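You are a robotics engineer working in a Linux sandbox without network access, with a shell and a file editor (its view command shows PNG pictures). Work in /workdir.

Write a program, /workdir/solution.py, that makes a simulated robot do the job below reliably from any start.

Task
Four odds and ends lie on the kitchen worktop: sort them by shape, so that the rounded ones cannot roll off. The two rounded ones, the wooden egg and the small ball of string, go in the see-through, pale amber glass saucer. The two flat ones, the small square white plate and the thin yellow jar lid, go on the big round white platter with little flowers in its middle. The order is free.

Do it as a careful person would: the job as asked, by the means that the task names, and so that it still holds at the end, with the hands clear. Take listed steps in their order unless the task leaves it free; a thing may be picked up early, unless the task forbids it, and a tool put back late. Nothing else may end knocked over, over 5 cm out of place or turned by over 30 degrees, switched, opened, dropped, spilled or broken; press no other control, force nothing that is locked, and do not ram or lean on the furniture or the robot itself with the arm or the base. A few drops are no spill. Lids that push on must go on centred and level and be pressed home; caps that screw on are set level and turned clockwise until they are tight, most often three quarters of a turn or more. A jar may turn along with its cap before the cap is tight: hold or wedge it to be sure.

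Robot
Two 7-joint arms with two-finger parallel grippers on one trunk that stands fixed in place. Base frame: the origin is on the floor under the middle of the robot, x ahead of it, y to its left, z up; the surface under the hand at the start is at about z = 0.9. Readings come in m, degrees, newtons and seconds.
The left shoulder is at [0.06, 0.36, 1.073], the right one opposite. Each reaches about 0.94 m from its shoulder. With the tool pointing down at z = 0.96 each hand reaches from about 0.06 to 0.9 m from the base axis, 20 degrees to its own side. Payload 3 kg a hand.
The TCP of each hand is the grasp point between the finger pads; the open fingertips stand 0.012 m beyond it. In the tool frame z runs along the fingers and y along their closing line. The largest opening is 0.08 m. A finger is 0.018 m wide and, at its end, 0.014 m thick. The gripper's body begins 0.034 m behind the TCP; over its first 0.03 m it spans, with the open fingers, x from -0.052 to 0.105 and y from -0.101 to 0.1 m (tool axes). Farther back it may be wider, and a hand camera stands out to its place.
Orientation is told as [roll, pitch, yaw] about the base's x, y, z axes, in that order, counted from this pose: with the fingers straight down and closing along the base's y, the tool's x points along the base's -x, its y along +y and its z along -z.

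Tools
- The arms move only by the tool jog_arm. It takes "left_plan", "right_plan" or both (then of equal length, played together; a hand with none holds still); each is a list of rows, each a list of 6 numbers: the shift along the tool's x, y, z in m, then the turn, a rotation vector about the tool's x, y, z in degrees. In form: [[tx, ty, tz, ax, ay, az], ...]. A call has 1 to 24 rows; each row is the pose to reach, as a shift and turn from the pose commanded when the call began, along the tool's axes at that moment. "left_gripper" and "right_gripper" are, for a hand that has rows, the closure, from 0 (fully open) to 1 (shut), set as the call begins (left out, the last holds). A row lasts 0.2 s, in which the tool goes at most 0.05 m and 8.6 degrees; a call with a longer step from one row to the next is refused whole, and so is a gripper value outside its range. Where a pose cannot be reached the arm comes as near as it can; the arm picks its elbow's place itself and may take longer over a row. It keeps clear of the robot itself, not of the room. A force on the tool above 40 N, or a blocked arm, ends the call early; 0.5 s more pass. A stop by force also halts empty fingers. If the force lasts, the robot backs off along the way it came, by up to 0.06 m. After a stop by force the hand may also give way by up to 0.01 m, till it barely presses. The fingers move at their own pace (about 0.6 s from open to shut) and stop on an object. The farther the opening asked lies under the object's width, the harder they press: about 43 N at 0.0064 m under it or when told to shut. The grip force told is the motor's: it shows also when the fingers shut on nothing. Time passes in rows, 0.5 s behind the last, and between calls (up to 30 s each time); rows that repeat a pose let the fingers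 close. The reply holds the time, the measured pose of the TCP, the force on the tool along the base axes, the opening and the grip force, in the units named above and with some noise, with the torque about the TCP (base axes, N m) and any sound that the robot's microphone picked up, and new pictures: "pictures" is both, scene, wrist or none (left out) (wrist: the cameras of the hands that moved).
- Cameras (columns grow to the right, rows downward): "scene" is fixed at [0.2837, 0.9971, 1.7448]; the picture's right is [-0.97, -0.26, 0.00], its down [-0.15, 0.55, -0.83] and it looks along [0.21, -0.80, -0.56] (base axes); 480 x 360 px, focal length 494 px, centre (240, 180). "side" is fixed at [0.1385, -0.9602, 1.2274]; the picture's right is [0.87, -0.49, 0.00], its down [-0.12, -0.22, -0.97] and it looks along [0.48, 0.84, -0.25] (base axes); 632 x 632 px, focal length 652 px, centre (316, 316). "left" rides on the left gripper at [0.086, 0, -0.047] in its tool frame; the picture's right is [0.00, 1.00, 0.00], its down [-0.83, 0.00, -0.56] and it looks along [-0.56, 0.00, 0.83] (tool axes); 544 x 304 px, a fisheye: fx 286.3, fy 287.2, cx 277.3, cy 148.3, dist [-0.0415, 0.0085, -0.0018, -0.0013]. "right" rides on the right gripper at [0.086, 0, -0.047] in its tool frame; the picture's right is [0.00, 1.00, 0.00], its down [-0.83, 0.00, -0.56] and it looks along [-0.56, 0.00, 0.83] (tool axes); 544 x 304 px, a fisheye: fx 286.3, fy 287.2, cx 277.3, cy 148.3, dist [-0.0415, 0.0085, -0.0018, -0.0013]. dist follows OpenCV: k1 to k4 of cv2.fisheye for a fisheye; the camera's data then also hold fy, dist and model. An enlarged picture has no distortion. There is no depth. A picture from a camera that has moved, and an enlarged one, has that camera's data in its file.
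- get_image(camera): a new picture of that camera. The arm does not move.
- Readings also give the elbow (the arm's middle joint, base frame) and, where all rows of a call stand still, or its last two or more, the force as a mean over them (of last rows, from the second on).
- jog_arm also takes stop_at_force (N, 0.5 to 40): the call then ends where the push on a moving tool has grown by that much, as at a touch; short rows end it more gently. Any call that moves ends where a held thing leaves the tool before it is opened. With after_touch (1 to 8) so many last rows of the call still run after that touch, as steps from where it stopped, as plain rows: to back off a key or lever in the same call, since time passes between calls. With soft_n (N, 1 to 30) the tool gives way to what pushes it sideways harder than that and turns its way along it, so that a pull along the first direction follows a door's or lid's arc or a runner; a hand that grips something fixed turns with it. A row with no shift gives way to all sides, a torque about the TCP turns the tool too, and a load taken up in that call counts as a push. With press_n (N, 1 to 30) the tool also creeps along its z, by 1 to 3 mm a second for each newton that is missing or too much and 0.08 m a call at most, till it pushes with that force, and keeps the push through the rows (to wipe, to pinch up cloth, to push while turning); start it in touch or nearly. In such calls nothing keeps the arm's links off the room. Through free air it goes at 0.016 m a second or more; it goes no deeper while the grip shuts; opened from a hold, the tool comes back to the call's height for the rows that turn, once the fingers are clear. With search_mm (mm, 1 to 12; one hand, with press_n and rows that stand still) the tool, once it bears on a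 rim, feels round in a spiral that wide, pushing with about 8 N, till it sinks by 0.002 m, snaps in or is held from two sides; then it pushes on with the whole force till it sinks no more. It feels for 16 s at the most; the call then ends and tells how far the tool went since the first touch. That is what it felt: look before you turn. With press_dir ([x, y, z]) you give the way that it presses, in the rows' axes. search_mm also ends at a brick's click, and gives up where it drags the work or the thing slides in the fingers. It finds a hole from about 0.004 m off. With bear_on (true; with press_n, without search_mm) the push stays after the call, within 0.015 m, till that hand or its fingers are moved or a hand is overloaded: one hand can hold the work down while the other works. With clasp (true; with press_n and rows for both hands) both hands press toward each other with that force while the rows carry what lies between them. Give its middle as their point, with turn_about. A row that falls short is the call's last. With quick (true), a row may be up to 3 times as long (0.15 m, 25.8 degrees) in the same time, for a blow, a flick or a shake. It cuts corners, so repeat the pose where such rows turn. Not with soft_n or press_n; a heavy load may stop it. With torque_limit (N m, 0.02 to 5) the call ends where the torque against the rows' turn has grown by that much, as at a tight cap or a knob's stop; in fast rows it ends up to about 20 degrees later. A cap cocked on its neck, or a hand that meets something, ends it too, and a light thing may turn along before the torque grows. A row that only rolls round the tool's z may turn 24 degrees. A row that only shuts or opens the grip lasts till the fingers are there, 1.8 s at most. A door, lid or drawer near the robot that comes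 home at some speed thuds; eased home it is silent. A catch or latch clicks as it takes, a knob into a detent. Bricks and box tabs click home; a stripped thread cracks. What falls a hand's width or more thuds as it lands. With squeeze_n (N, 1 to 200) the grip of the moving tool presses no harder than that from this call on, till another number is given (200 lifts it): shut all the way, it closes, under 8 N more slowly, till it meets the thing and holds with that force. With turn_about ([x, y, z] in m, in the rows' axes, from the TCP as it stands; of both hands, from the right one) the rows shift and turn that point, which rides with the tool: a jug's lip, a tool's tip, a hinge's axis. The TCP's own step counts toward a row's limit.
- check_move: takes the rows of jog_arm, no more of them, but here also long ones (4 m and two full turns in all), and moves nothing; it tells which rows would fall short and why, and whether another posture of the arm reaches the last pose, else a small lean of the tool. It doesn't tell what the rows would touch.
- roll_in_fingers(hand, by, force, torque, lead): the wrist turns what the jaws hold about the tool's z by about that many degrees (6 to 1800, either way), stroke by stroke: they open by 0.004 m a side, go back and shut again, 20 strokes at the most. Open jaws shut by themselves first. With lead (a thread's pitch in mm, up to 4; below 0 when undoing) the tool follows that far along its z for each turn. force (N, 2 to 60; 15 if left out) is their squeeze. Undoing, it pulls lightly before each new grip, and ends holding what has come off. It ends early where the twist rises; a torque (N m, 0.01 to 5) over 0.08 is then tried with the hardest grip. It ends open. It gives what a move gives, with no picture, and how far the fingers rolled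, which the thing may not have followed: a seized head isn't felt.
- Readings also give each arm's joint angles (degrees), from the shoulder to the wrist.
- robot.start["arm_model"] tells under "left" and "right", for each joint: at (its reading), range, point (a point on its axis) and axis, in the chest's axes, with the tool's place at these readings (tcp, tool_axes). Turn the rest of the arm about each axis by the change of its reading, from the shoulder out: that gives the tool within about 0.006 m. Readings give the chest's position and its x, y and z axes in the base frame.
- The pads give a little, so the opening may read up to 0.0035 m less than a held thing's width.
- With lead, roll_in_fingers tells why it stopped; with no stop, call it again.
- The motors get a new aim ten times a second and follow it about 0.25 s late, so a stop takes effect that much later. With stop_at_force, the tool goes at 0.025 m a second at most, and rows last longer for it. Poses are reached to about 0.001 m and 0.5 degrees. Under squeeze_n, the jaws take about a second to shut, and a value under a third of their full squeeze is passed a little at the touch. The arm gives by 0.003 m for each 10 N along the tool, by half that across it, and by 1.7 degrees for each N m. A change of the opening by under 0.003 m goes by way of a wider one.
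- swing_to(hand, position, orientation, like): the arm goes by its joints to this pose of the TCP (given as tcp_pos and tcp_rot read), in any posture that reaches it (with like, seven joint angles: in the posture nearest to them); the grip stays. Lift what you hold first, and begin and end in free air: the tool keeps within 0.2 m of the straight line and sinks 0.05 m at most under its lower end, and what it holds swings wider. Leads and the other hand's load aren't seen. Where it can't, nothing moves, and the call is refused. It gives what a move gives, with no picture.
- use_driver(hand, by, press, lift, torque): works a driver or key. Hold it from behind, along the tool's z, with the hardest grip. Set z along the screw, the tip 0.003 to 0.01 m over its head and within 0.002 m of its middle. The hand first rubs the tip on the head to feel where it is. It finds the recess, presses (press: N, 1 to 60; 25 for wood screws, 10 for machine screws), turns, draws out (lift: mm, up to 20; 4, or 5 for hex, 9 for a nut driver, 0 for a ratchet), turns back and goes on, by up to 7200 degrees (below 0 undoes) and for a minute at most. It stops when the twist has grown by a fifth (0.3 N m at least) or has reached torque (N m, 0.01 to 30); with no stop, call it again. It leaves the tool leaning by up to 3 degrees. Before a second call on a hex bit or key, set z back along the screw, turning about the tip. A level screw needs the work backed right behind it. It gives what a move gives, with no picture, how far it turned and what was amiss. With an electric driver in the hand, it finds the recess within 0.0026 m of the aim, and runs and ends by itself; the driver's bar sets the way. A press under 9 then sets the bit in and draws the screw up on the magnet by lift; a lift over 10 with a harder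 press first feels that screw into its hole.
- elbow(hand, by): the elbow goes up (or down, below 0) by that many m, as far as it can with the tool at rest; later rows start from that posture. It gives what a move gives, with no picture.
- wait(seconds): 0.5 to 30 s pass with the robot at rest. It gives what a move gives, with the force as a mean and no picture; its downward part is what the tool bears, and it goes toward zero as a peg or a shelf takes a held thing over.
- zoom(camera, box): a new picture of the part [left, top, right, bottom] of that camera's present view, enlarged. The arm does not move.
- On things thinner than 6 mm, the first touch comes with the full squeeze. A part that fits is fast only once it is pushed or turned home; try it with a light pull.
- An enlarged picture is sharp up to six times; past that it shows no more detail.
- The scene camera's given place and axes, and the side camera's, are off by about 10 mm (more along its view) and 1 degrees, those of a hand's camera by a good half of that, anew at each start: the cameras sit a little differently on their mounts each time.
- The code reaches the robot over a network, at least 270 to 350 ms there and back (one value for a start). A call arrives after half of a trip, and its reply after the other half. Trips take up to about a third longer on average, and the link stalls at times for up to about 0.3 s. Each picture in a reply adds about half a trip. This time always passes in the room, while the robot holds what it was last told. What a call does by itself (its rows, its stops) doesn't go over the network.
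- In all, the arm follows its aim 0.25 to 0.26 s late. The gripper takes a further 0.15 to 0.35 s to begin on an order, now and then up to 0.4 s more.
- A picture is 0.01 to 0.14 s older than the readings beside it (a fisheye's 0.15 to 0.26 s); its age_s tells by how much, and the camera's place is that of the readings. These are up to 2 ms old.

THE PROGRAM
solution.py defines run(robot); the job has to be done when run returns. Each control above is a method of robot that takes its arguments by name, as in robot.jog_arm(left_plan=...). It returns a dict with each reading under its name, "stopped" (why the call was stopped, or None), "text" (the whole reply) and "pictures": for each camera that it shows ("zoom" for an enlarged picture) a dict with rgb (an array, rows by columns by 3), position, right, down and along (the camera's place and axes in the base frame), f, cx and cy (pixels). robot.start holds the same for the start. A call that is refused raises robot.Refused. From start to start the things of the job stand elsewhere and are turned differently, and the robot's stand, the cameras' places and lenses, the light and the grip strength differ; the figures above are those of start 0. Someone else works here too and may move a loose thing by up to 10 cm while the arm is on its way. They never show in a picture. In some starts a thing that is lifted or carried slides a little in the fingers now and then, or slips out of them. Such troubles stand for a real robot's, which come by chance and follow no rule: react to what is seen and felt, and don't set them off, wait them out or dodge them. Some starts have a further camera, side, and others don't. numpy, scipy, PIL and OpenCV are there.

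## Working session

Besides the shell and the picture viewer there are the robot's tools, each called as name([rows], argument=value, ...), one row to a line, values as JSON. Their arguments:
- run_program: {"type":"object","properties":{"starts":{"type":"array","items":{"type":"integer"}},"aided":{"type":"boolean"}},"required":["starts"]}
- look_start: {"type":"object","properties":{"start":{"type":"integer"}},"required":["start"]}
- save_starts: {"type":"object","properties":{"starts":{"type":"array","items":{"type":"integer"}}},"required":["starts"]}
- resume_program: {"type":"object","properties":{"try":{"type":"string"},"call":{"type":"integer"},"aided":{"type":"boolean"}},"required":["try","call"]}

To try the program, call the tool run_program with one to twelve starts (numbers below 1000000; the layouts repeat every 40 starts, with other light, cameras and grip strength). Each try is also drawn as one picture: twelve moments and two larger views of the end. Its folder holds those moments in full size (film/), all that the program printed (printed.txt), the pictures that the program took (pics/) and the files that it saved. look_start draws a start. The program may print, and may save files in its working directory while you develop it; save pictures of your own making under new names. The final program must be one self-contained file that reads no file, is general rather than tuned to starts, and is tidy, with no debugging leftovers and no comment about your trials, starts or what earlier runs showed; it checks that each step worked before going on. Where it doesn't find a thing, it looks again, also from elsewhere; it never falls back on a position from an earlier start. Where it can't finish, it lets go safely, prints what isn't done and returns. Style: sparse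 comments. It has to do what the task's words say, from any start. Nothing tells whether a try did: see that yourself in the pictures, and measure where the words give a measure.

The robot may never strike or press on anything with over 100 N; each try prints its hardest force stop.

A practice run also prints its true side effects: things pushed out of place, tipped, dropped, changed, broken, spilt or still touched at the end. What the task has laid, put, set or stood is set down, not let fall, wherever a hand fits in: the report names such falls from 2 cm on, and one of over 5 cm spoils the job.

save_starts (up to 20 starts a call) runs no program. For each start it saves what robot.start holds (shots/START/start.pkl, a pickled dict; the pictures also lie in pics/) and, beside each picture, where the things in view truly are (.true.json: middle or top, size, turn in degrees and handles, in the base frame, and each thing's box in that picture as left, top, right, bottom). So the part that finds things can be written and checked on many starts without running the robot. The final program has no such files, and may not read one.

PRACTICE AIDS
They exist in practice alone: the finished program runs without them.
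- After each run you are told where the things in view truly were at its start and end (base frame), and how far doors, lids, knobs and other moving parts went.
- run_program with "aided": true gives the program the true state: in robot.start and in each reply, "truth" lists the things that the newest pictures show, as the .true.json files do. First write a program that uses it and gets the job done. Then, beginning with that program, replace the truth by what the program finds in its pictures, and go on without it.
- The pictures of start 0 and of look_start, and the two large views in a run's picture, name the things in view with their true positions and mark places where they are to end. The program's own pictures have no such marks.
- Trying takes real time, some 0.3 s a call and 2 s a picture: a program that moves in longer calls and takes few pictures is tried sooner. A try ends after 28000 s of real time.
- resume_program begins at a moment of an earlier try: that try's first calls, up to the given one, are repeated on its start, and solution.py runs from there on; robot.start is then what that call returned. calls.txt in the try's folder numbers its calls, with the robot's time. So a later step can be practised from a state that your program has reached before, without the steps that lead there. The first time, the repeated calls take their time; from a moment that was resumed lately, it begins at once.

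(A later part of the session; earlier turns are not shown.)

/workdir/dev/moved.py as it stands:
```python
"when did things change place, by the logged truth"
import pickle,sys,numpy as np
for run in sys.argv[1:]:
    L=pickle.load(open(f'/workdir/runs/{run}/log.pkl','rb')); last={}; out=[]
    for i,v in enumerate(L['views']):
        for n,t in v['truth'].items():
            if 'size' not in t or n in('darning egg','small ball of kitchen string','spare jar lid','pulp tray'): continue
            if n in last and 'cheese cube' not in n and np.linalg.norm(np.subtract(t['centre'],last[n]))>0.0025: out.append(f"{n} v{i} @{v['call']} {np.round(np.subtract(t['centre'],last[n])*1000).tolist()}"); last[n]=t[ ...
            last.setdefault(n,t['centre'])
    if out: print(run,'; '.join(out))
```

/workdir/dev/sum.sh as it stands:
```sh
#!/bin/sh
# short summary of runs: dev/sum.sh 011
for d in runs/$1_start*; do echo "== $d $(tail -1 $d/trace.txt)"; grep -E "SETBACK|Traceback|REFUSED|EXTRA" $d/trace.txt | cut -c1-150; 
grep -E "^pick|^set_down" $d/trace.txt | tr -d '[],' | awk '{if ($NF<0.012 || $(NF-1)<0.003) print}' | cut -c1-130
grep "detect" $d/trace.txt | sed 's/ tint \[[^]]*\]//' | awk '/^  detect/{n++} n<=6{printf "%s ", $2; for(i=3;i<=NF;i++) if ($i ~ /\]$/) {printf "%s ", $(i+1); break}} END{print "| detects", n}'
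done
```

View /workdir/runs/023_start87/film.png

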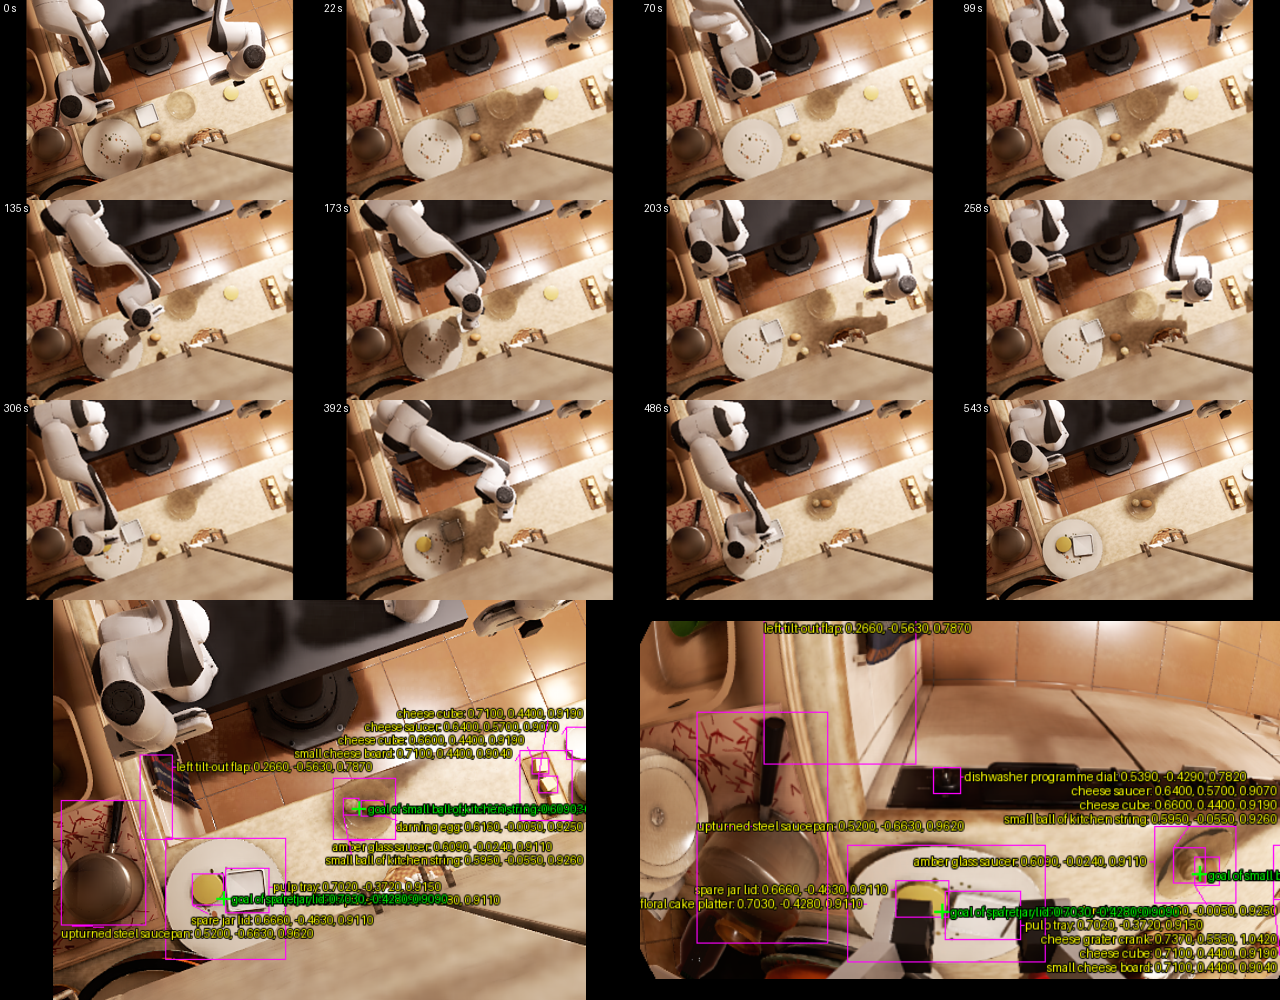

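run_program(starts=[99,100,101,103,105,106,107,108], aided=true)

```text
start 99: the program ran to its end; ended at 383 s after 169 calls; force stops 0; side effects: none; picture: runs/024_start99/film.png
truly, at the start (base frame, m): darning egg middle [0.783, -0.282, 0.92], turned 9.0 degrees; amber glass saucer middle [0.683, -0.113, 0.911], turned 180.0 degrees; small ball of kitchen string middle [0.843, -0.195, 0.921], turned -114.0 degrees; pulp tray middle [0.65, -0.26, 0.905], turned -180.0 degrees; floral cake platter middle [0.753, -0.478, 0.911], turned -180.0 degrees; spare jar lid middle [0.673, 0.062, 0.905], turned -170.0 degrees; upturned steel saucepan middle [0.57, -0.713, 0.962], turned 156.0 degrees; dishwasher programme dial middle [0.589, -0.479, 0.782], turned to 0.0 degrees (shut 0.0, open 210.0); washing machine temperature dial middle [0.589, 0.089, 0.774], turned to -0.0 degrees (shut 0.0, open 210.0); washing machine programme dial middle [0.589, -0.006, 0.772], turned to -0.0 degrees (shut 0.0, open 210.0); honey dipper middle [0.919, -0.605, 1.087], turned -140.0 degrees
truly, at the end (base frame, m): darning egg middle [0.675, -0.094, 0.925], turned 24.0 degrees; amber glass saucer middle [0.683, -0.113, 0.911], turned -180.0 degrees; small ball of kitchen string middle [0.669, -0.145, 0.926], turned -99.0 degrees; pulp tray middle [0.751, -0.439, 0.911], turned -180.0 degrees; floral cake platter middle [0.753, -0.478, 0.911], turned -180.0 degrees; spare jar lid middle [0.73, -0.529, 0.911], turned -139.0 degrees; cheese cube middle [0.71, 0.39, 0.919], turned 162.0 degrees; cheese saucer middle [0.69, 0.52, 0.907], turned -90.0 degrees; left tilt-out flap middle [0.316, -0.613, 0.787], turned to -0.0 degrees (shut 0.0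, open 40.0)
truly, parts that move: dishwasher programme dial turns from 0 (shut) to 210 (open) degrees: 0 at the start, 0 to 0 on the way, 0 at the end; washing machine temperature dial turns from 0 (shut) to 210 (open) degrees: -0 at the start, -0 to -0 on the way, -0 at the end; washing machine programme dial turns from 0 (shut) to 210 (open) degrees: -0 at the start, -0 to -0 on the way, -0 at the end; washing machine spin dial turns from 0 (shut) to 90 (open) degrees: -0 at the start, -0 to -0 on the way, -0 at the end; left tilt-out flap turns from 0 (shut) to 40 (open) degrees: -0 at the start, -0 to -0 on the way, -0 at the end; cheese grater crank turns from 0 (shut) to 360 (open) degrees: -0.1 at the start, -0.1 to -0.1 on the way, -0.1 at the end; washing machine start button slides from 0 (shut) to 4 (open) mm: -0 at the start, -0 to -0 on the way, -0 at the end; detergent drawer slides from 0 (shut) to 150 (open) mm: 0 at the start, 0 to 0 on the way, 0 at the end
Done: the square plate lies in its place, the platter.
Done: the yellow lid lies in its place, the platter.
Done: the wooden egg lies in its place, the glass saucer.
Done: the ball of string lies in its place, the glass saucer.

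start 100: the program ran to its end; ended at 474 s after 209 calls; force stops 0; side effects: none; picture: runs/024_start100/film.png
truly, at the start (base frame, m): darning egg middle [0.692, -0.246, 0.92], turned -90.0 degrees; amber glass saucer middle [0.633, -0.063, 0.911], turned 180.0 degrees; small ball of kitchen string middle [0.796, -0.222, 0.921], turned -140.0 degrees; pulp tray middle [0.6, -0.21, 0.905], turned -180.0 degrees; floral cake platter middle [0.703, -0.428, 0.911], turned -180.0 degrees; spare jar lid middle [0.561, 0.293, 0.905], turned -9.0 degrees; murex shell middle [0.858, 0.016, 0.963], turned -118.0 degrees; wicker table mat middle [0.87, 0.035, 0.904], turned -180.0 degrees; upturned steel saucepan middle [0.52, -0.663, 0.962], turned 156.0 degrees; cheese cube middle [0.66, 0.44, 0.919], turned 162.0 degrees; cheese cube middle [0.71, 0.44, 0.919], turned -171.0 degrees; washing machine temperature dial middle [0.539, 0.139, 0.774], turned to -0.0 degrees (shut 0.0, open 210.0); small cheese board middle [0.71, 0.44, 0.904], turned -90.0 degrees; washing machine spin dial middle [0.539, 0.214, 0.774], turned to -0.0 degrees (shut 0.0, open 90.0); washing machine programme dial middle [0.539, 0.044, 0.772], turned to -0.0 degrees (shut 0.0, open 210.0); cheese cube middle [0.76, 0.44, 0.919], turned 171.0 degrees
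truly, at the end (base frame, m): darning egg middle [0.651, -0.056, 0.925], turned -67.0 degrees; amber glass saucer middle [0.633, -0.063, 0.911], turned -180.0 degrees; small ball of kitchen string middle [0.601, -0.076, 0.926], turned -125.0 degrees; pulp tray middle [0.703, -0.391, 0.911], turned 180.0 degrees; floral cake platter middle [0.703, -0.428, 0.911], turned -180.0 degrees; spare jar lid middle [0.681, -0.481, 0.911], turned 20.0 degrees; cheese cube middle [0.66, 0.44, 0.919], turned 162.0 degrees; upturned steel saucepan middle [0.52, -0.663, 0.962], turned 156.0 degrees; cheese saucer middle [0.64, 0.57, 0.907], turned -90.0 degrees; dishwasher programme dial middle [0.539, -0.429, 0.782], turned to 0.0 degrees (shut 0.0, open 210.0); cheese grater crank middle [0.737, 0.555, 1.042], turned to -0.1 degrees (shut 0.0, open 360.0); left tilt-out flap middle [0.266, -0.563, 0.787], turned to -0.0 degrees (shut 0.0, open 40.0); cheese cube middle [0.71, 0.44, 0.919], turned -171.0 degrees; small cheese board middle [0.71, 0.44, 0.904], turned -90.0 degrees
truly, parts that move: washing machine temperature dial turns from 0 (shut) to 210 (open) degrees: -0 at the start, -0 to -0 on the way, -0 at the end; washing machine spin dial turns from 0 (shut) to 90 (open) degrees: -0 at the start, -0 to -0 on the way, -0 at the end; washing machine programme dial turns from 0 (shut) to 210 (open) degrees: -0 at the start, -0 to -0 on the way, -0 at the end; cheese grater crank turns from 0 (shut) to 360 (open) degrees: -0.1 at the start, -0.1 to -0.1 on the way, -0.1 at the end; dishwasher programme dial turns from 0 (shut) to 210 (open) degrees: 0 at the start, 0 to 0 on the way, 0 at the end; left tilt-out flap turns from 0 (shut) to 40 (open) degrees: -0 at the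 start, -0 to -0 on the way, -0 at the end; washing machine start button slides from 0 (shut) to 4 (open) mm: -0 at the start, -0 to -0 on the way, -0 at the end; dishwasher load dial turns from 0 (shut) to 90 (open) degrees: 0 at the start, 0 to 0 on the way, 0 at the end
Setback: the wooden egg is no longer where it was.
Done: the square plate lies in its place, the platter.
Done: the yellow lid lies in its place, the platter.
Done: the wooden egg lies in its place, the glass saucer.
Done: the ball of string lies in its place, the glass saucer.

start 101: the program ran to its end; ended at 471 s after 209 calls; force stops 0; side effects: none; picture: runs/024_start101/film.png
truly, at the start (base frame, m): darning egg middle [0.701, -0.231, 0.92], turned 49.0 degrees; amber glass saucer middle [0.659, -0.033, 0.911], turned 93.0 degrees; small ball of kitchen string middle [0.782, -0.182, 0.921], turned 29.0 degrees; pulp tray middle [0.6, -0.21, 0.905], turned 180.0 degrees; floral cake platter middle [0.703, -0.428, 0.911], turned 180.0 degrees; spare jar lid middle [0.606, 0.25, 0.905], turned -101.0 degrees; murex shell middle [0.858, 0.015, 0.963], turned -118.0 degrees; wicker table mat middle [0.87, 0.035, 0.904], turned 180.0 degrees; washing machine temperature dial middle [0.539, 0.139, 0.774], turned to -0.0 degrees (shut 0.0, open 210.0); washing machine programme dial middle [0.539, 0.044, 0.772], turned to -0.0 degrees (shut 0.0, open 210.0); washing machine spin dial middle [0.539, 0.214, 0.774], turned to -0.0 degrees (shut 0.0, open 90.0); dishwasher programme dial middle [0.539, -0.429, 0.782], turned to 0.0 degrees (shut 0.0, open 210.0); cheese cube middle [0.66, 0.44, 0.919], turned 162.0 degrees; cheese cube middle [0.71, 0.44, 0.919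], turned -171.0 degrees; dishwasher load dial middle [0.539, -0.149, 0.768], turned to 0.0 degrees (shut 0.0, open 90.0); washing machine start button middle [0.544, 0.294, 0.772], slid to -0.0 (shut 0.0, open 0.004)
truly, at the end (base frame, m): darning egg middle [0.668, -0.042, 0.925], turned 49.0 degrees; amber glass saucer middle [0.659, -0.033, 0.911], turned 93.0 degrees; small ball of kitchen string middle [0.659, 0.007, 0.926], turned 89.0 degrees; pulp tray middle [0.703, -0.467, 0.911], turned 180.0 degrees; floral cake platter middle [0.703, -0.428, 0.911], turned 180.0 degrees; spare jar lid middle [0.704, -0.37, 0.911], turned -49.0 degrees; cheese cube middle [0.66, 0.44, 0.919], turned 162.0 degrees; upturned steel saucepan middle [0.519, -0.663, 0.962], turned 156.0 degrees; cheese saucer middle [0.64, 0.57, 0.907], turned -90.0 degrees; dishwasher programme dial middle [0.539, -0.429, 0.782], turned to 0.0 degrees (shut 0.0, open 210.0); left tilt-out flap middle [0.265, -0.563, 0.787], turned to -0.0 degrees (shut 0.0, open 40.0); cheese grater crank middle [0.737, 0.555, 1.042], turned to -0.1 degrees (shut 0.0, open 360.0); cheese cube middle [0.71, 0.44, 0.919], turned -171.0 degrees; small cheese board middle [0.71, 0.44, 0.904], turned -90.0 degrees
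truly, parts that move: washing machine temperature dial turns from 0 (shut) to 210 (open) degrees: -0 at the start, -0 to -0 on the way, -0 at the end; washing machine programme dial turns from 0 (shut) to 210 (open) degrees: -0 at the start, -0 to -0 on the way, -0 at the end; washing machine spin dial turns from 0 (shut) to 90 (open) degrees: -0 at the start, -0 to -0 on the way, -0 at the end; dishwasher programme dial turns from 0 (shut) to 210 (open) degrees: 0 at the start, 0 to 0 on the way, 0 at the end; dishwasher load dial turns from 0 (shut) to 90 (open) degrees: 0 at the start, 0 to 0 on the way, 0 at the end; washing machine start button slides from 0 (shut) to 4 (open) mm: -0 at the start, -0 to -0 on the way, -0 at the end; left tilt-out flap turns from 0 (shut) to 40 (open) degrees: -0 at the start, -0 to -0 on the way, -0 at the end; cheese grater crank turns from 0 (shut) to 360 (open) degrees: -0.1 at the start, -0.1 to -0.1 on the way, -0.1 at the end
Done: the square plate lies in its place, the platter.
Done: the yellow lid lies in its place, the platter.
Done: the wooden egg lies in its place, the glass saucer.
Done: the ball of string lies in its place, the glass saucer.

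start 103: the program ran to its end; ended at 538 s after 253 calls; force stops 0; side effects: darning egg tipped; picture: runs/024_start103/film.png
truly, at the start (base frame, m): darning egg middle [0.775, -0.218, 0.92], turned -142.0 degrees; amber glass saucer middle [0.652, -0.034, 0.911], turned -19.0 degrees; small ball of kitchen string middle [0.906, -0.233, 0.921], turned -150.0 degrees; pulp tray middle [0.65, -0.21, 0.905], turned -180.0 degrees; floral cake platter middle [0.753, -0.428, 0.911], turned -180.0 degrees; spare jar lid middle [0.736, 0.178, 0.905], turned -48.0 degrees; upturned steel saucepan middle [0.57, -0.663, 0.962], turned 156.0 degrees; dishwasher programme dial middle [0.589, -0.429, 0.782], turned to 0.0 degrees (shut 0.0, open 210.0); murex shell middle [0.908, 0.016, 0.963], turned -118.0 degrees; washing machine programme dial middle [0.589, 0.044, 0.772], turned to -0.0 degrees (shut 0.0, open 210.0); washing machine temperature dial middle [0.589, 0.139, 0.774], turned to -0.0 degrees (shut 0.0, open 210.0)
truly, at the end (base frame, m): darning egg middle [0.647, -0.024, 0.925], turned 30.0 degrees; amber glass saucer middle [0.652, -0.034, 0.911], turned -19.0 degrees; small ball of kitchen string middle [0.964, -0.164, 0.921], turned -155.0 degrees; pulp tray middle [0.754, -0.382, 0.911], turned 180.0 degrees; floral cake platter middle [0.753, -0.428, 0.911], turned -180.0 degrees; spare jar lid middle [0.73, -0.481, 0.911], turned -18.0 degrees; left tilt-out flap middle [0.316, -0.563, 0.787], turned to -0.0 degrees (shut 0.0, open 40.0); upturned steel saucepan middle [0.57, -0.663, 0.962], turned 156.0 degrees; cheese cube middle [0.71, 0.44, 0.919], turned 162.0 degrees
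truly, parts that move: dishwasher programme dial turns from 0 (shut) to 210 (open) degrees: 0 at the start, 0 to 0 on the way, 0 at the end; washing machine programme dial turns from 0 (shut) to 210 (open) degrees: -0 at the start, -0 to -0 on the way, -0 at the end; washing machine temperature dial turns from 0 (shut) to 210 (open) degrees: -0 at the start, -0 to -0 on the way, -0 at the end; washing machine spin dial turns from 0 (shut) to 90 (open) degrees: -0 at the start, -0 to -0 on the way, -0 at the end; left tilt-out flap turns from 0 (shut) to 40 (open) degrees: -0 at the start, -0 to -0 on the way, -0 at the end; washing machine start button slides from 0 (shut) to 4 (open) mm: -0 at the start, -0 to -0 on the way, -0 at the end; cheese grater crank turns from 0 (shut) to 360 (open) degrees: -0.1 at the start, -0.1 to -0.1 on the way, -0.1 at the end; dishwasher load dial turns from 0 (shut) to 90 (open) degrees: 0 at the start, 0 to 0 on the way, 0 at the end
Setback: the right arm did not get through: stopped in row 1 (right hand): the held thing left the tool; the commanded pose is now the measured one.
Setback: the ball of string is no longer where it was.
Setback: there is no way to take the ball of string.
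Setback: there is no way to take the ball of string.
Setback: there is no way to take the ball of string.
Setback: there is no way to take the ball of string.
Setback: there is no way to take the ball of string.
Done: the square plate lies in its place, the platter.
Done: the yellow lid lies in its place, the platter.
Done: the wooden egg lies in its place, the glass saucer.
NOT done: the ball of string is not seen in its place, the glass saucer.

start 105: the program ran to its end; ended at 519 s after 229 calls; force stops 0; side effects: none; picture: runs/024_start105/film.png
truly, at the start (base frame, m): darning egg middle [0.708, -0.192, 0.92], turned -144.0 degrees; amber glass saucer middle [0.633, -0.063, 0.911], turned 180.0 degrees; small ball of kitchen string middle [0.787, -0.156, 0.921], turned -156.0 degrees; pulp tray middle [0.6, -0.21, 0.905], turned -180.0 degrees; floral cake platter middle [0.703, -0.428, 0.911], turned -180.0 degrees; spare jar lid middle [0.568, 0.248, 0.905], turned 178.0 degrees; murex shell middle [0.858, 0.016, 0.963], turned -118.0 degrees; cheese cube middle [0.66, 0.44, 0.919], turned 162.0 degrees; cheese cube middle [0.71, 0.44, 0.919], turned -171.0 degrees; small cheese board middle [0.71, 0.44, 0.904], turned -90.0 degrees; wicker table mat middle [0.87, 0.035, 0.904], turned -180.0 degrees; cheese cube middle [0.76, 0.44, 0.919], turned 171.0 degrees; washing machine temperature dial middle [0.539, 0.139, 0.774], turned to -0.0 degrees (shut 0.0, open 210.0); washing machine spin dial middle [0.539, 0.214, 0.774], turned to -0.0 degrees (shut 0.0, open 90.0); cheese grater crank middle [0.737, 0.555, 1.042], turned to -0.1 degrees (shut 0.0, open 360.0); washing machine start button middle [0.544, 0.294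, 0.772], slid to -0.0 (shut 0.0, open 0.004)
truly, at the end (base frame, m): darning egg middle [0.652, -0.07, 0.925], turned -114.0 degrees; amber glass saucer middle [0.633, -0.063, 0.911], turned -180.0 degrees; small ball of kitchen string middle [0.6, -0.075, 0.926], turned 175.0 degrees; pulp tray middle [0.703, -0.38, 0.913], turned -180.0 degrees; floral cake platter middle [0.703, -0.428, 0.911], turned -180.0 degrees; spare jar lid middle [0.678, -0.48, 0.911], turned -158.0 degrees; cheese cube middle [0.66, 0.44, 0.919], turned 162.0 degrees; upturned steel saucepan middle [0.52, -0.663, 0.962], turned 156.0 degrees; cheese saucer middle [0.64, 0.57, 0.907], turned -90.0 degrees; cheese grater crank middle [0.737, 0.555, 1.042], turned to -0.1 degrees (shut 0.0, open 360.0); dishwasher programme dial middle [0.539, -0.429, 0.782], turned to 0.0 degrees (shut 0.0, open 210.0); left tilt-out flap middle [0.266, -0.563, 0.787], turned to -0.0 degrees (shut 0.0, open 40.0); cheese cube middle [0.71, 0.44, 0.919], turned -171.0 degrees; small cheese board middle [0.71, 0.44, 0.904], turned -90.0 degrees
truly, parts that move: washing machine temperature dial turns from 0 (shut) to 210 (open) degrees: -0 at the start, -0 to -0 on the way, -0 at the end; washing machine spin dial turns from 0 (shut) to 90 (open) degrees: -0 at the start, -0 to -0 on the way, -0 at the end; cheese grater crank turns from 0 (shut) to 360 (open) degrees: -0.1 at the start, -0.1 to -0.1 on the way, -0.1 at the end; washing machine start button slides from 0 (shut) to 4 (open) mm: -0 at the start, -0 to -0 on the way, -0 at the end; dishwasher programme dial turns from 0 (shut) to 210 (open) degrees: 0 at the start, 0 to 0 on the way, 0 at the end; left tilt-out flap turns from 0 (shut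) to 40 (open) degrees: -0 at the start, -0 to -0 on the way, -0 at the end; washing machine programme dial turns from 0 (shut) to 210 (open) degrees: -0 at the start, -0 to -0 on the way, -0 at the end; dishwasher load dial turns from 0 (shut) to 90 (open) degrees: 0 at the start, 0 to 0 on the way, 0 at the end
Setback: the yellow lid is no longer where it was.
Done: the square plate lies in its place, the platter.
Done: the yellow lid lies in its place, the platter.
Done: the wooden egg lies in its place, the glass saucer.
Done: the ball of string lies in its place, the glass saucer.

start 106: the program ran to its end; ended at 385 s after 173 calls; force stops 0; side effects: none; picture: runs/024_start106/film.png
truly, at the start (base frame, m): darning egg middle [0.743, -0.22, 0.92], turned -128.0 degrees; amber glass saucer middle [0.633, -0.063, 0.911], turned 180.0 degrees; small ball of kitchen string middle [0.823, -0.198, 0.921], turned 102.0 degrees; pulp tray middle [0.591, -0.212, 0.905], turned 170.0 degrees; floral cake platter middle [0.703, -0.428, 0.911], turned -180.0 degrees; spare jar lid middle [0.566, 0.101, 0.905], turned 20.0 degrees; murex shell middle [0.858, 0.016, 0.963], turned -118.0 degrees; wicker table mat middle [0.87, 0.035, 0.904], turned -180.0 degrees; dishwasher programme dial middle [0.539, -0.429, 0.782], turned to 0.0 degrees (shut 0.0, open 210.0); upturned steel saucepan middle [0.52, -0.663, 0.962], turned 156.0 degrees; washing machine programme dial middle [0.539, 0.044, 0.772], turned to -0.0 degrees (shut 0.0, open 210.0); washing machine temperature dial middle [0.539, 0.139, 0.774], turned to -0.0 degrees (shut 0.0, open 210.0); dishwasher load dial middle [0.539, -0.149, 0.768], turned to 0.0 degrees (shut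 0.0, open 90.0); washing machine spin dial middle [0.539, 0.214, 0.774], turned to -0.0 degrees (shut 0.0, open 90.0)
truly, at the end (base frame, m): darning egg middle [0.626, -0.044, 0.925], turned -158.0 degrees; amber glass saucer middle [0.633, -0.063, 0.911], turned -180.0 degrees; small ball of kitchen string middle [0.665, -0.076, 0.926], turned 72.0 degrees; pulp tray middle [0.74, -0.428, 0.911], turned 170.0 degrees; floral cake platter middle [0.703, -0.428, 0.911], turned 180.0 degrees; spare jar lid middle [0.646, -0.428, 0.911], turned -24.0 degrees; cheese cube middle [0.66, 0.44, 0.919], turned 162.0 degrees; upturned steel saucepan middle [0.52, -0.663, 0.962], turned 156.0 degrees; cheese saucer middle [0.64, 0.57, 0.907], turned -90.0 degrees; dishwasher programme dial middle [0.539, -0.429, 0.782], turned to 0.0 degrees (shut 0.0, open 210.0); cheese grater crank middle [0.737, 0.555, 1.042], turned to -0.1 degrees (shut 0.0, open 360.0); left tilt-out flap middle [0.266, -0.563, 0.787], turned to -0.0 degrees (shut 0.0, open 40.0); cheese cube middle [0.71, 0.44, 0.919], turned -171.0 degrees; small cheese board middle [0.71, 0.44, 0.904], turned -90.0 degrees
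truly, parts that move: dishwasher programme dial turns from 0 (shut) to 210 (open) degrees: 0 at the start, 0 to 0 on the way, 0 at the end; washing machine programme dial turns from 0 (shut) to 210 (open) degrees: -0 at the start, -0 to -0 on the way, -0 at the end; washing machine temperature dial turns from 0 (shut) to 210 (open) degrees: -0 at the start, -0 to -0 on the way, -0 at the end; dishwasher load dial turns from 0 (shut) to 90 (open) degrees: 0 at the start, 0 to 0 on the way, 0 at the end; washing machine spin dial turns from 0 (shut) to 90 (open) degrees: -0 at the start, -0 to -0 on the way, -0 at the end; left tilt-out flap turns from 0 (shut) to 40 (open) degrees: -0 at the start, -0 to -0 on the way, -0 at the end; cheese grater crank turns from 0 (shut) to 360 (open) degrees: -0.1 at the start, -0.1 to -0.1 on the way, -0.1 at the end; washing machine start button slides from 0 (shut) to 4 (open) mm: -0 at the start, -0 to -0 on the way, -0 at the end
Done: the square plate lies in its place, the platter.
Done: the yellow lid lies in its place, the platter.
Done: the wooden egg lies in its place, the glass saucer.
Done: the ball of string lies in its place, the glass saucer.

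start 107: the program ran to its end; ended at 485 s after 215 calls; force stops 0; side effects: none; picture: runs/024_start107/film.png
truly, at the start (base frame, m): darning egg middle [0.738, -0.276, 0.92], turned 105.0 degrees; amber glass saucer middle [0.633, -0.113, 0.911], turned 180.0 degrees; small ball of kitchen string middle [0.86, -0.27, 0.921], turned 175.0 degrees; pulp tray middle [0.6, -0.26, 0.905], turned -180.0 degrees; floral cake platter middle [0.703, -0.478, 0.911], turned -180.0 degrees; spare jar lid middle [0.66, 0.232, 0.905], turned 91.0 degrees; upturned steel saucepan middle [0.52, -0.713, 0.962], turned 156.0 degrees; washing machine programme dial middle [0.539, -0.006, 0.772], turned to -0.0 degrees (shut 0.0, open 210.0); washing machine temperature dial middle [0.539, 0.089, 0.774], turned to -0.0 degrees (shut 0.0, open 210.0); dishwasher programme dial middle [0.539, -0.479, 0.782], turned to 0.0 degrees (shut 0.0, open 210.0); washing machine spin dial middle [0.539, 0.164, 0.774], turned to -0.0 degrees (shut 0.0, open 90.0)
truly, at the end (base frame, m): darning egg middle [0.648, -0.097, 0.925], turned 120.0 degrees; amber glass saucer middle [0.633, -0.113, 0.911], turned -180.0 degrees; small ball of kitchen string middle [0.6, -0.125, 0.926], turned -169.0 degrees; pulp tray middle [0.703, -0.44, 0.911], turned -180.0 degrees; floral cake platter middle [0.703, -0.478, 0.911], turned -180.0 degrees; spare jar lid middle [0.705, -0.534, 0.911], turned 133.0 degrees; cheese cube middle [0.66, 0.39, 0.919], turned 162.0 degrees; cheese saucer middle [0.64, 0.52, 0.907], turned -90.0 degrees; cheese grater crank middle [0.737, 0.505, 1.042], turned to -0.1 degrees (shut 0.0, open 360.0); cheese cube middle [0.71, 0.39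, 0.919], turned -171.0 degrees; upturned steel saucepan middle [0.52, -0.713, 0.962], turned 156.0 degrees; dishwasher programme dial middle [0.539, -0.479, 0.782], turned to 0.0 degrees (shut 0.0, open 210.0); small cheese board middle [0.71, 0.39, 0.904], turned -90.0 degrees
truly, parts that move: washing machine programme dial turns from 0 (shut) to 210 (open) degrees: -0 at the start, -0 to -0 on the way, -0 at the end; washing machine temperature dial turns from 0 (shut) to 210 (open) degrees: -0 at the start, -0 to -0 on the way, -0 at the end; dishwasher programme dial turns from 0 (shut) to 210 (open) degrees: 0 at the start, 0 to 0 on the way, 0 at the end; washing machine spin dial turns from 0 (shut) to 90 (open) degrees: -0 at the start, -0 to -0 on the way, -0 at the end; washing machine start button slides from 0 (shut) to 4 (open) mm: -0 at the start, -0 to -0 on the way, -0 at the end; cheese grater crank turns from 0 (shut) to 360 (open) degrees: -0.1 at the start, -0.1 to -0.1 on the way, -0.1 at the end; detergent drawer slides from 0 (shut) to 150 (open) mm: 0 at the start, 0 to 0 on the way, 0 at the end; dishwasher load dial turns from 0 (shut) to 90 (open) degrees: 0 at the start, 0 to 0 on the way, 0 at the end
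Done: the square plate lies in its place, the platter.
Done: the yellow lid lies in its place, the platter.
Done: the wooden egg lies in its place, the glass saucer.
Done: the ball of string lies in its place, the glass saucer.

start 108: the program ran to its end; ended at 519 s after 202 calls; force stops 0; side effects: none; picture: runs/024_start108/film.png
truly, at the start (base frame, m): darning egg middle [0.777, -0.228, 0.92], turned 35.0 degrees; amber glass saucer middle [0.658, 0.053, 0.911], turned -152.0 degrees; small ball of kitchen string middle [0.722, -0.098, 0.921], turned 47.0 degrees; pulp tray middle [0.65, -0.21, 0.905], turned -180.0 degrees; floral cake platter middle [0.753, -0.428, 0.911], turned -180.0 degrees; spare jar lid middle [0.623, 0.244, 0.905], turned 155.0 degrees; upturned steel saucepan middle [0.57, -0.663, 0.962], turned 156.0 degrees; cheese cube middle [0.71, 0.44, 0.919], turned 162.0 degrees; cheese cube middle [0.76, 0.44, 0.919], turned -171.0 degrees; dishwasher programme dial middle [0.589, -0.429, 0.782], turned to 0.0 degrees (shut 0.0, open 210.0); small cheese board middle [0.76, 0.44, 0.904], turned -90.0 degrees; washing machine spin dial middle [0.589, 0.214, 0.774], turned to -0.0 degrees (shut 0.0, open 90.0); cheese cube middle [0.81, 0.44, 0.919], turned 171.0 degrees; washing machine temperature dial middle [0.589, 0.139, 0.774], turned to -0.0 degrees (shut 0.0, open 210.0); washing machine start button middle [0.594, 0.294, 0.772], slid to -0.0 (shut 0.0, open 0.004); cheese grater crank middle [0.787, 0.555, 1.042], turned to -0.1 degrees (shut 0.0, open 360.0)
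truly, at the end (base frame, m): darning egg middle [0.676, 0.044, 0.925], turned 65.0 degrees; amber glass saucer middle [0.658, 0.053, 0.911], turned -152.0 degrees; small ball of kitchen string middle [0.627, 0.038, 0.926], turned 47.0 degrees; pulp tray middle [0.752, -0.468, 0.911], turned -180.0 degrees; floral cake platter middle [0.753, -0.428, 0.911], turned 180.0 degrees; spare jar lid middle [0.753, -0.371, 0.911], turned -143.0 degrees; left tilt-out flap middle [0.316, -0.563, 0.787], turned to -0.0 degrees (shut 0.0, open 40.0); upturned steel saucepan middle [0.57, -0.663, 0.962], turned 156.0 degrees; cheese cube middle [0.71, 0.44, 0.919], turned 162.0 degrees
truly, parts that move: dishwasher programme dial turns from 0 (shut) to 210 (open) degrees: 0 at the start, 0 to 0 on the way, 0 at the end; washing machine spin dial turns from 0 (shut) to 90 (open) degrees: -0 at the start, -0 to -0 on the way, -0 at the end; washing machine temperature dial turns from 0 (shut) to 210 (open) degrees: -0 at the start, -0 to -0 on the way, -0 at the end; washing machine start button slides from 0 (shut) to 4 (open) mm: -0 at the start, -0 to -0 on the way, -0 at the end; cheese grater crank turns from 0 (shut) to 360 (open) degrees: -0.1 at the start, -0.1 to -0.1 on the way, -0.1 at the end; left tilt-out flap turns from 0 (shut) to 40 (open) degrees: -0 at the start, -0 to -0 on the way, -0 at the end; dishwasher load dial turns from 0 (shut) to 90 (open) degrees: 0 at the start, 0 to 0 on the way, 0 at the end; dishwasher start button slides from 0 (shut) to 4 (open) mm: -0 at the start, -0 to -0 on the way, -0 at the end
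Done: the square plate lies in its place, the platter.
Done: the yellow lid lies in its place, the platter.
Done: the wooden egg lies in its place, the glass saucer.
Done: the ball of string lies in its place, the glass saucer.
```

```bash
cd /workdir && dev/sum.sh 024; grep -v "^   #" runs/024_start103/trace.txt | sed 's/ tint \[[^]]*\]//' | cut -c1-150 | sed -n '22,200p'; python3 dev/moved.py 024_start103
```

```text
== runs/024_start100 END cpu 143 views 60 calls 209 t 473.8
SETBACK the wooden egg is no longer where it was
platter 0.68 saucer 0.69 plate 0.69 lid 0.74 egg 0.62 string 0.63 | detects 39
== runs/024_start101 END cpu 152 views 59 calls 209 t 470.8
platter 0.65 saucer 0.70 plate 0.69 lid 0.85 egg 0.62 string 0.57 | detects 38
== runs/024_start103 END cpu 174 views 79 calls 253 t 538.2
SETBACK the right arm did not get through: stopped in row 1 (right hand): the held thing left the tool; the commanded pose is now the measured one
SETBACK the ball of string is no longer where it was
SETBACK there is no way to take the ball of string
SETBACK there is no way to take the ball of string
SETBACK there is no way to take the ball of string
SETBACK there is no way to take the ball of string
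SETBACK there is no way to take the ball of string
platter 0.63 saucer 0.68 plate 0.74 lid 0.79 egg 0.60 string 0.63 | detects 42
== runs/024_start105 END cpu 174 views 68 calls 229 t 518.4
SETBACK the yellow lid is no longer where it was
platter 0.68 saucer 0.70 plate 0.73 lid 0.81 egg 0.68 string 0.54 | detects 42
== runs/024_start106 END cpu 120 views 52 calls 173 t 384.9
platter 0.67 saucer 0.71 plate 0.70 lid 0.81 egg 0.62 string 0.65 | detects 33
== runs/024_start107 END cpu 148 views 61 calls 215 t 484.8
platter 0.72 saucer 0.62 plate 0.69 lid 0.70 egg 0.61 string 0.52 | detects 38
== runs/024_start108 END cpu 199 views 57 calls 202 t 518.6
platter 0.67 saucer 0.70 plate 0.73 lid 0.82 egg 0.51 string 0.56 | detects 41
== runs/024_start99 END cpu 118 views 52 calls 169 t 382.4
platter 0.70 saucer 0.65 plate 0.69 lid 0.75 egg 0.63 string 0.58 | detects 33
  scout [0.851, -0.002] [26, 27] [[0.81, 0.03, 1.1, -4.58, -1.92, -23.92]]
  scout [0.886, 0.095] [28, 29] [[0.77, 0.07, 1.1, 22.22, 9.08, -22.22]]
  scout [0.921, -0.079] [30, 31] [[0.78, 0.02, 1.1, -26.99, -10.89, -21.39]]
pick @94 t198.4 left yellow lid [0.736, 0.177, 0.913] [-15.0, 0.0, 0.0] gap 0.080 clear [0.025, 0.025]
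  detect lid* v[32] 0.98 [0.736, 0.177] err [-0.0, -1.0] 0.2s
set_down @103 t215.2 [0.643, 0.128, 0.914] [-15.0, 0.0, 0.0] spot [0.643, 0.128, 0.9, 0.0, 0.0, 0.0] clear [0.023, 0.025]
transfer @106 t223.1 yellow lid level 0.8997 l[1.0, 0.3, -12.3] r[-0.5, -2.5, 14.5]
  detect lid* v[33, 34] 1.06 [0.643, 0.128] | 0.18 [0.659, 0.01] err [-0.0, -0.0] 0.5s
pick @116 t244.7 right yellow lid [0.643, 0.128, 0.914] [40.0, 0.0, 0.0] gap 0.080 clear [0.025, 0.025]
  detect lid* v[35] 0.98 [0.643, 0.128] | -0.11 [0.688, 0.15] err [-0.0, -0.0] 0.2s
  detect platter* v[36] 0.79 [0.753, -0.428] err [0.0, -0.0] 0.4s
set_down @126 t267.9 [0.731, -0.482, 0.92] [70.0, 0.0, 0.0] spot [0.731, -0.482, 0.906, 0.524, 0.0, 0.0] clear [0.015, 0.018]
inspect @129 t276.7 platter
  detect platter* v[37, 38] 1.07 [0.752, -0.429] err [-1.0, -1.0] 0.6s
  detect plate* v[37, 38] 1.00 [0.752, -0.381] | 0.42 [0.851, -0.557] err [-2.0, 1.0] 3.8s
  detect lid* v[37, 38] 1.03 [0.728, -0.481] | 0.07 [0.777, -0.601] err [-2.0, -0.0] 0.5s
inspect @134 t284.1 glass saucer
  detect saucer v[39, 40] 0.64 [0.652, -0.034] | 0.20 [0.77, -0.076] err [-0.0, -0.0] 0.5s
transfer @139 t299.6 wooden egg level 0.8998 l[1.0, 0.3, -12.3] r[-0.4, -1.9, 14.3]
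  detect egg v[41, 42] 0.75 [0.775, -0.218] | 0.26 [0.766, -0.343] err [0.0, -0.0] 3.2s
pick @147 t323.7 right wooden egg [0.775, -0.218, 0.915] [-50.0, 0.0, 0.0] gap 0.061 clear [0.022, 0.025]
  detect egg* v[43] 0.94 [0.773, -0.215] | 0.22 [0.736, -0.232] err [-2.0, 3.0] 0.8s
let_go @153 t336.2 
SETBACK the right arm did not get through: stopped in row 1 (right hand): the held thing left the tool; the commanded pose is now the measured one
transfer @154 t337.7 wooden egg level 0.8998 l[1.0, 0.3, -12.3] r[-0.4, -1.9, 14.3]
  detect egg v[44, 45] 0.80 [0.827, -0.188] | 0.44 [0.909, -0.232] err [-0.0, -0.0] 2.2s
  detect egg v[44, 45] 0.81 [0.827, -0.188] | 0.44 [0.91, -0.232] err [-0.0, 0.0] 3.1s
  detect egg v[46, 47] 0.79 [0.827, -0.188] | 0.19 [0.908, -0.234] err [-0.0, -0.0] 1.9s
pick @167 t370.7 right wooden egg [0.827, -0.188, 0.915] [-60.0, 0.0, 0.0] gap 0.061 clear [0.021, 0.025]
  detect egg* v[48] 1.05 [0.826, -0.187] | 0.16 [0.861, -0.149] err [-1.0, 1.0] 0.8s
  detect saucer* v[49] 0.76 [0.653, -0.033] | 0.21 [0.746, 0.042] err [1.0, 1.0] 0.3s
set_down @174 t386.7 [0.648, -0.025, 0.92] [-60.0, 0.0, 0.0] spot [0.648, -0.025, 0.905, 2.086, 0.0, 0.0] clear [0.011, 0.025]
inspect @177 t395.6 glass saucer
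  detect saucer* v[50, 51] 0.85 [0.652, -0.034] | 0.20 [0.774, -0.081] err [0.0, -0.0] 0.4s
  detect egg* v[50, 51] 1.09 [0.647, -0.024] | 0.20 [0.565, -0.039] err [0.0, -0.0] 1.8s
transfer @182 t403.4 ball of string level 0.8998 l[1.0, 0.3, -12.3] r[-0.4, -1.9, 14.3]
  detect string v[52, 53] 0.86 [0.906, -0.233] | 0.20 [0.974, -0.289] err [-0.0, 0.0] 0.9s
  scout [1.033, -0.187] [54, 55] [[0.86, -0.19, 1.05, 10.07, 4.2, -23.63]]
  scout [1.025, -0.33] [56, 57] [[0.85, -0.31, 1.05, 1.8, 0.75, -23.99]]
pick @200 t434.1 right ball of string [0.906, -0.233, 0.923] [9.0, 4.0, -24.0] gap 0.060 clear [0.024, 0.025]
  detect string* v[58] 0.51 [0.9, -0.232] | 0.30 [0.915, -0.271] err [-64.0, -68.0] 0.3s
SETBACK the ball of string is no longer where it was
let_go @201 t434.1 
transfer @201 t434.1 ball of string level 0.8998 l[1.0, 0.3, -12.3] r[-0.4, -1.9, 14.3]
  detect string v[59, 60] 0.73 [0.963, -0.165] | 0.18 [0.949, -0.19] err [-1.0, -1.0] 2.1s
  detect string v[59, 60] 0.73 [0.963, -0.165] | 0.18 [0.838, -0.018] err [-1.0, -1.0] 1.7s
  detect string v[61, 62] 0.91 [0.965, -0.163] | 0.21 [0.978, -0.279] err [1.0, 1.0] 1.6s
  scout [1.024, -0.085] [63, 64] [[0.8, -0.04, 1.1, -4.08, -1.71, -23.94]]
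  scout [0.962, 0.013] [65, 66] [[0.74, -0.05, 1.1, 22.45, 9.16, -22.18]]
  scout [1.099, -0.263] [67, 68] [[0.88, -0.18, 1.05, -14.65, -6.07, -23.22]]
SETBACK there is no way to take the ball of string
transfer @226 t475.9 ball of string level 0.8998 l[1.0, 0.3, -12.3] r[-0.4, -1.9, 14.3]
  detect string* v[69, 70] 1.03 [0.965, -0.163] | 0.23 [0.979, -0.279] err [1.0, 1.0] 1.6s
  scout [1.13, -0.125] [] [[0.88, -0.16, 1.05, 12.25, 5.09, -23.45]]
SETBACK there is no way to take the ball of string
transfer @231 t483.9 ball of string level 0.8998 l[1.0, 0.3, -12.3] r[-0.4, -1.9, 14.3]
  detect string* v[71, 72] 1.04 [0.965, -0.163] | 0.20 [0.979, -0.279] err [1.0, 1.0] 2.0s
SETBACK there is no way to take the ball of string
transfer @236 t493.8 ball of string level 0.8998 l[1.0, 0.3, -12.3] r[-0.4, -1.9, 14.3]
  detect string* v[73, 74] 1.06 [0.965, -0.163] | 0.22 [0.978, -0.283] err [1.0, 1.0] 1.9s
SETBACK there is no way to take the ball of string
transfer @241 t504.2 ball of string level 0.8998 l[1.0, 0.3, -12.3] r[-0.4, -1.9, 14.3]
  detect string* v[75, 76] 1.04 [0.965, -0.163] | 0.21 [0.98, -0.279] err [1.0, 1.0] 2.1s
SETBACK there is no way to take the ball of string
inspect @246 t514.9 platter
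  detect platter* v[77, 78] 1.09 [0.753, -0.429] err [0.0, -1.0] 0.5s
  detect plate* v[77, 78] 1.00 [0.752, -0.383] | 0.37 [0.912, -0.5] err [-2.0, -1.0] 3.1s
  detect lid* v[77, 78] 1.04 [0.729, -0.481] | 0.06 [0.78, -0.6] err [-1.0, 0.0] 0.4s
END cpu 174 views 79 calls 253 t 538.2
024_start103 pottery dove v18 @48 [4.0, 0.0, 1.0]; grey olive dish v18 @48 [4.0, 1.0, 0.0]; black roasting dish v18 @48 [5.0, 1.0, 0.0]; old serving plate v18 @48 [4.0, 1.0, 0.0]
```

View /workdir/runs/024_start103/film.png

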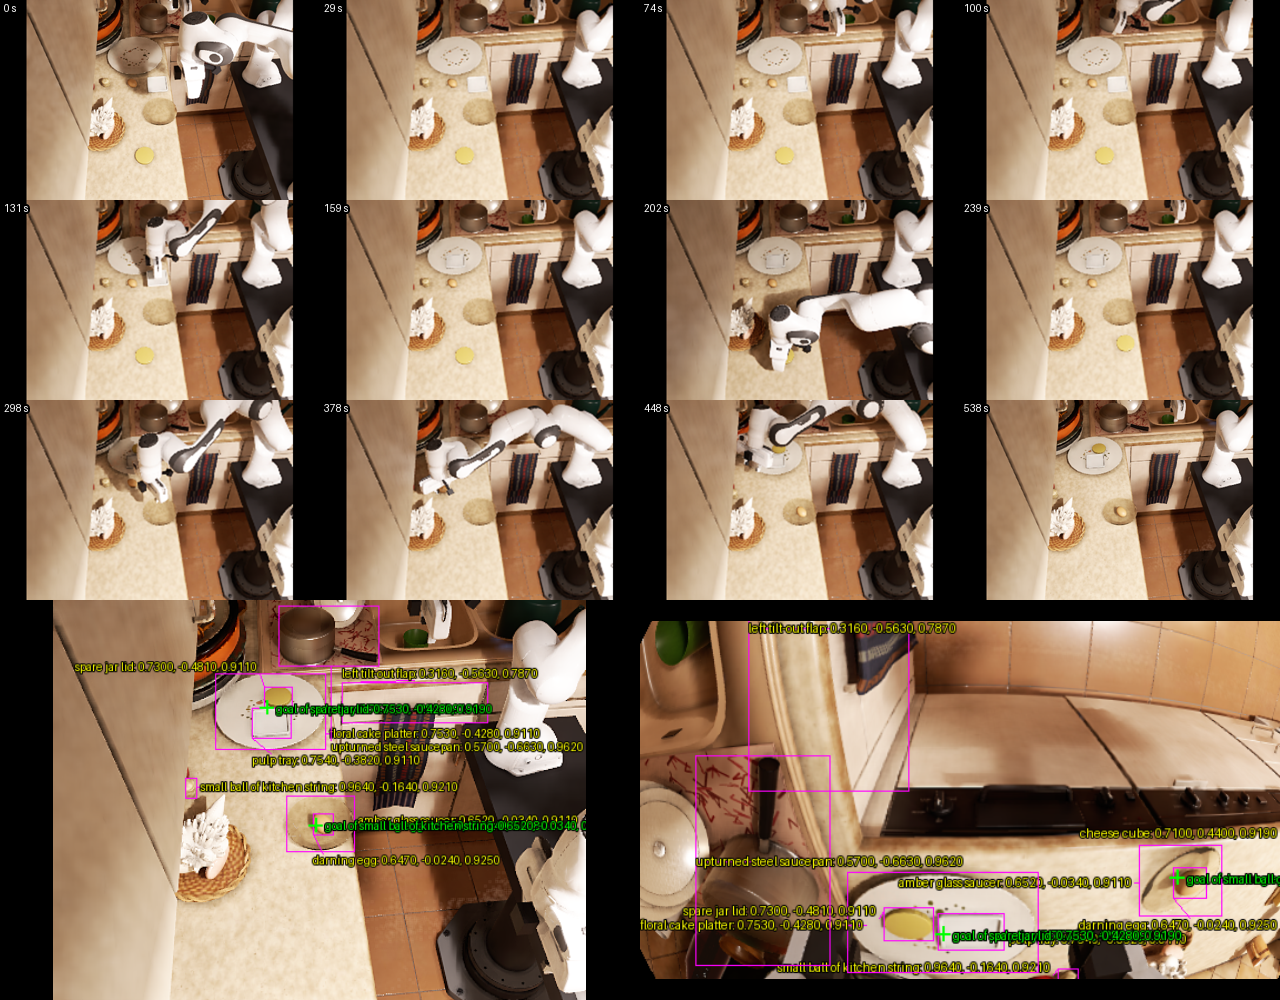

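```bash
cd /workdir && python3 dev/show.py 024_start103 view/r103.png -s 420 58 59 61 63 67 69 && cat dev/offline.py | head -80; ls dev
```

```text
import sys,pickle,time,glob,types
sys.path.insert(0,'/workdir/dev')
import numpy as np
from common import load,kitchen
def module():
    m=types.ModuleType('sol'); sys.modules['sol']=m
    exec(compile(''.join(open(f).read() for f in sorted(glob.glob('/workdir/src/*.py'))),'sol','exec'),m.__dict__)
    return m
S=module()
KIND=dict(egg=S.EGG,ball=S.BALL,lid=S.LID,tray=S.PLATE,saucer=S.SAUCER,platter=S.PLATTER)
class Fake:
    class Refused(Exception): pass
    def __init__(s,start): s.start=start
    def check_move(s,**k): return dict(text='every row is in reach')
def job(start,cloud='/workdir/runs/007_start0/log.pkl'):
    d,T,O=load(start)
    a,R,t=kitchen(T)
    J=S.Job(Fake(d))
    c=pickle.load(open(cloud,'rb'))['clutter'].astype(float)
    c[:,:2]=c[:,:2]@R.T+t
    J.room.raised=c
    g=np.mgrid[0.52:1.13:0.004,-0.8:0.8:0.004].reshape(2,-1).T
    J.room.points=np.c_[g@R.T+t,np.full(len(g),0.9)]
    for k in ('platter','saucer','tray','lid','ball','egg'):
        J.room.note(KIND[k],np.r_[T[k]['centre'][:2],0.9,np.radians(T[k]['yaw']),0,0])
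    return J,T
import cv2
def views(run,mounts=None):
    "rebuild the logged views with fresh mounts"
    L=pickle.load(open(f'/workdir/runs/{run}/log.pkl','rb'))
    M=mounts or {h:S.Mount() for h in S.HANDS}
    V=[]
    for i,v in enumerate(L['views']):
        rgb=cv2.imdecode(v['png'],1); a=v['axes']
        w=S.View(dict(rgb=rgb,f=v['f'],cx=v['middle'].real+.5,cy=v['middle'].imag+.5,right=a[:,0],down=a[:,1],along=a[:,2],position=v['origin']),M[v['hand']],[])
        w.open=np.unpackbits(v['open'])[:w.open.size].reshape(w.open.shape)>0
        w.hand,w.truth,w.id,w.call=v['hand'],v['truth'],i,v['call']
        V.append(w)
    return L,V,M
def pairs(V):
    i=0
    while i+1<len(V):
        if V[i].f>200 and V[i+1].f>200 and V[i].hand==V[i+1].hand and V[i+1].call-V[i].call==2: yield V[i],V[i+1]; i+=2
        else: i+=1
def plot(c,spots,name,extra=None):
    img=np.full((750,1700,3),255,np.uint8)
    c=c[np.argsort(c[:,2])]
    cols=cv2.applyColorMap(np.uint8(np.clip((c[:,2:]-0.9)/0.25*255,0,255)),cv2.COLORMAP_JET)[:,0].tolist()
    for p,col in zip(c,cols): cv2.circle(img,(int((0.85-p[1])*1000),int((1.2-p[0])*1000)),2,col,-1)
    for k,s in spots.items():
        f=S.footprint(k,s); cv2.polylines(img,[np.int32(np.c_[(0.85-f[:,1])*1000,(1.2-f[:,0])*1000])],True,(0,0,0),1)
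    cv2.imwrite(name,cv2.resize(img,None,fx=.7,fy=.7,interpolation=cv2.INTER_AREA))
cache
cached.py
common.py
crop.py
debug.py
exp
feat_008_start2.npy
feat_009_start1.npy
feat_009_start10.npy
feat_009_start11.npy
feat_009_start24.npy
feat_009_start32.npy
feat_009_start35.npy
hook_drop.py
mkdata.py
mkrooms.py
mont.py
moved.py
offline.py
show.py
solution_v6_dev.py
sum.sh
t_cal.py
t_cal2.py
t_cal3.py
t_crop.py
t_det.py
t_feat.py
t_feat2.py
t_feat3.py
t_felt.py
t_hull.py
t_mem.py
t_p2.py
t_p3.py
t_plan.py
t_pocket.py
t_ref.py
t_round.py
t_slip.py
t_st.py
t_tip.py
t_touch.py
t_tri.py
t_unk.py
t_unk2.py
t_v3.py
t_vis.py
x1.py
x2.py
x3.py
x4.py
xlib.py
```

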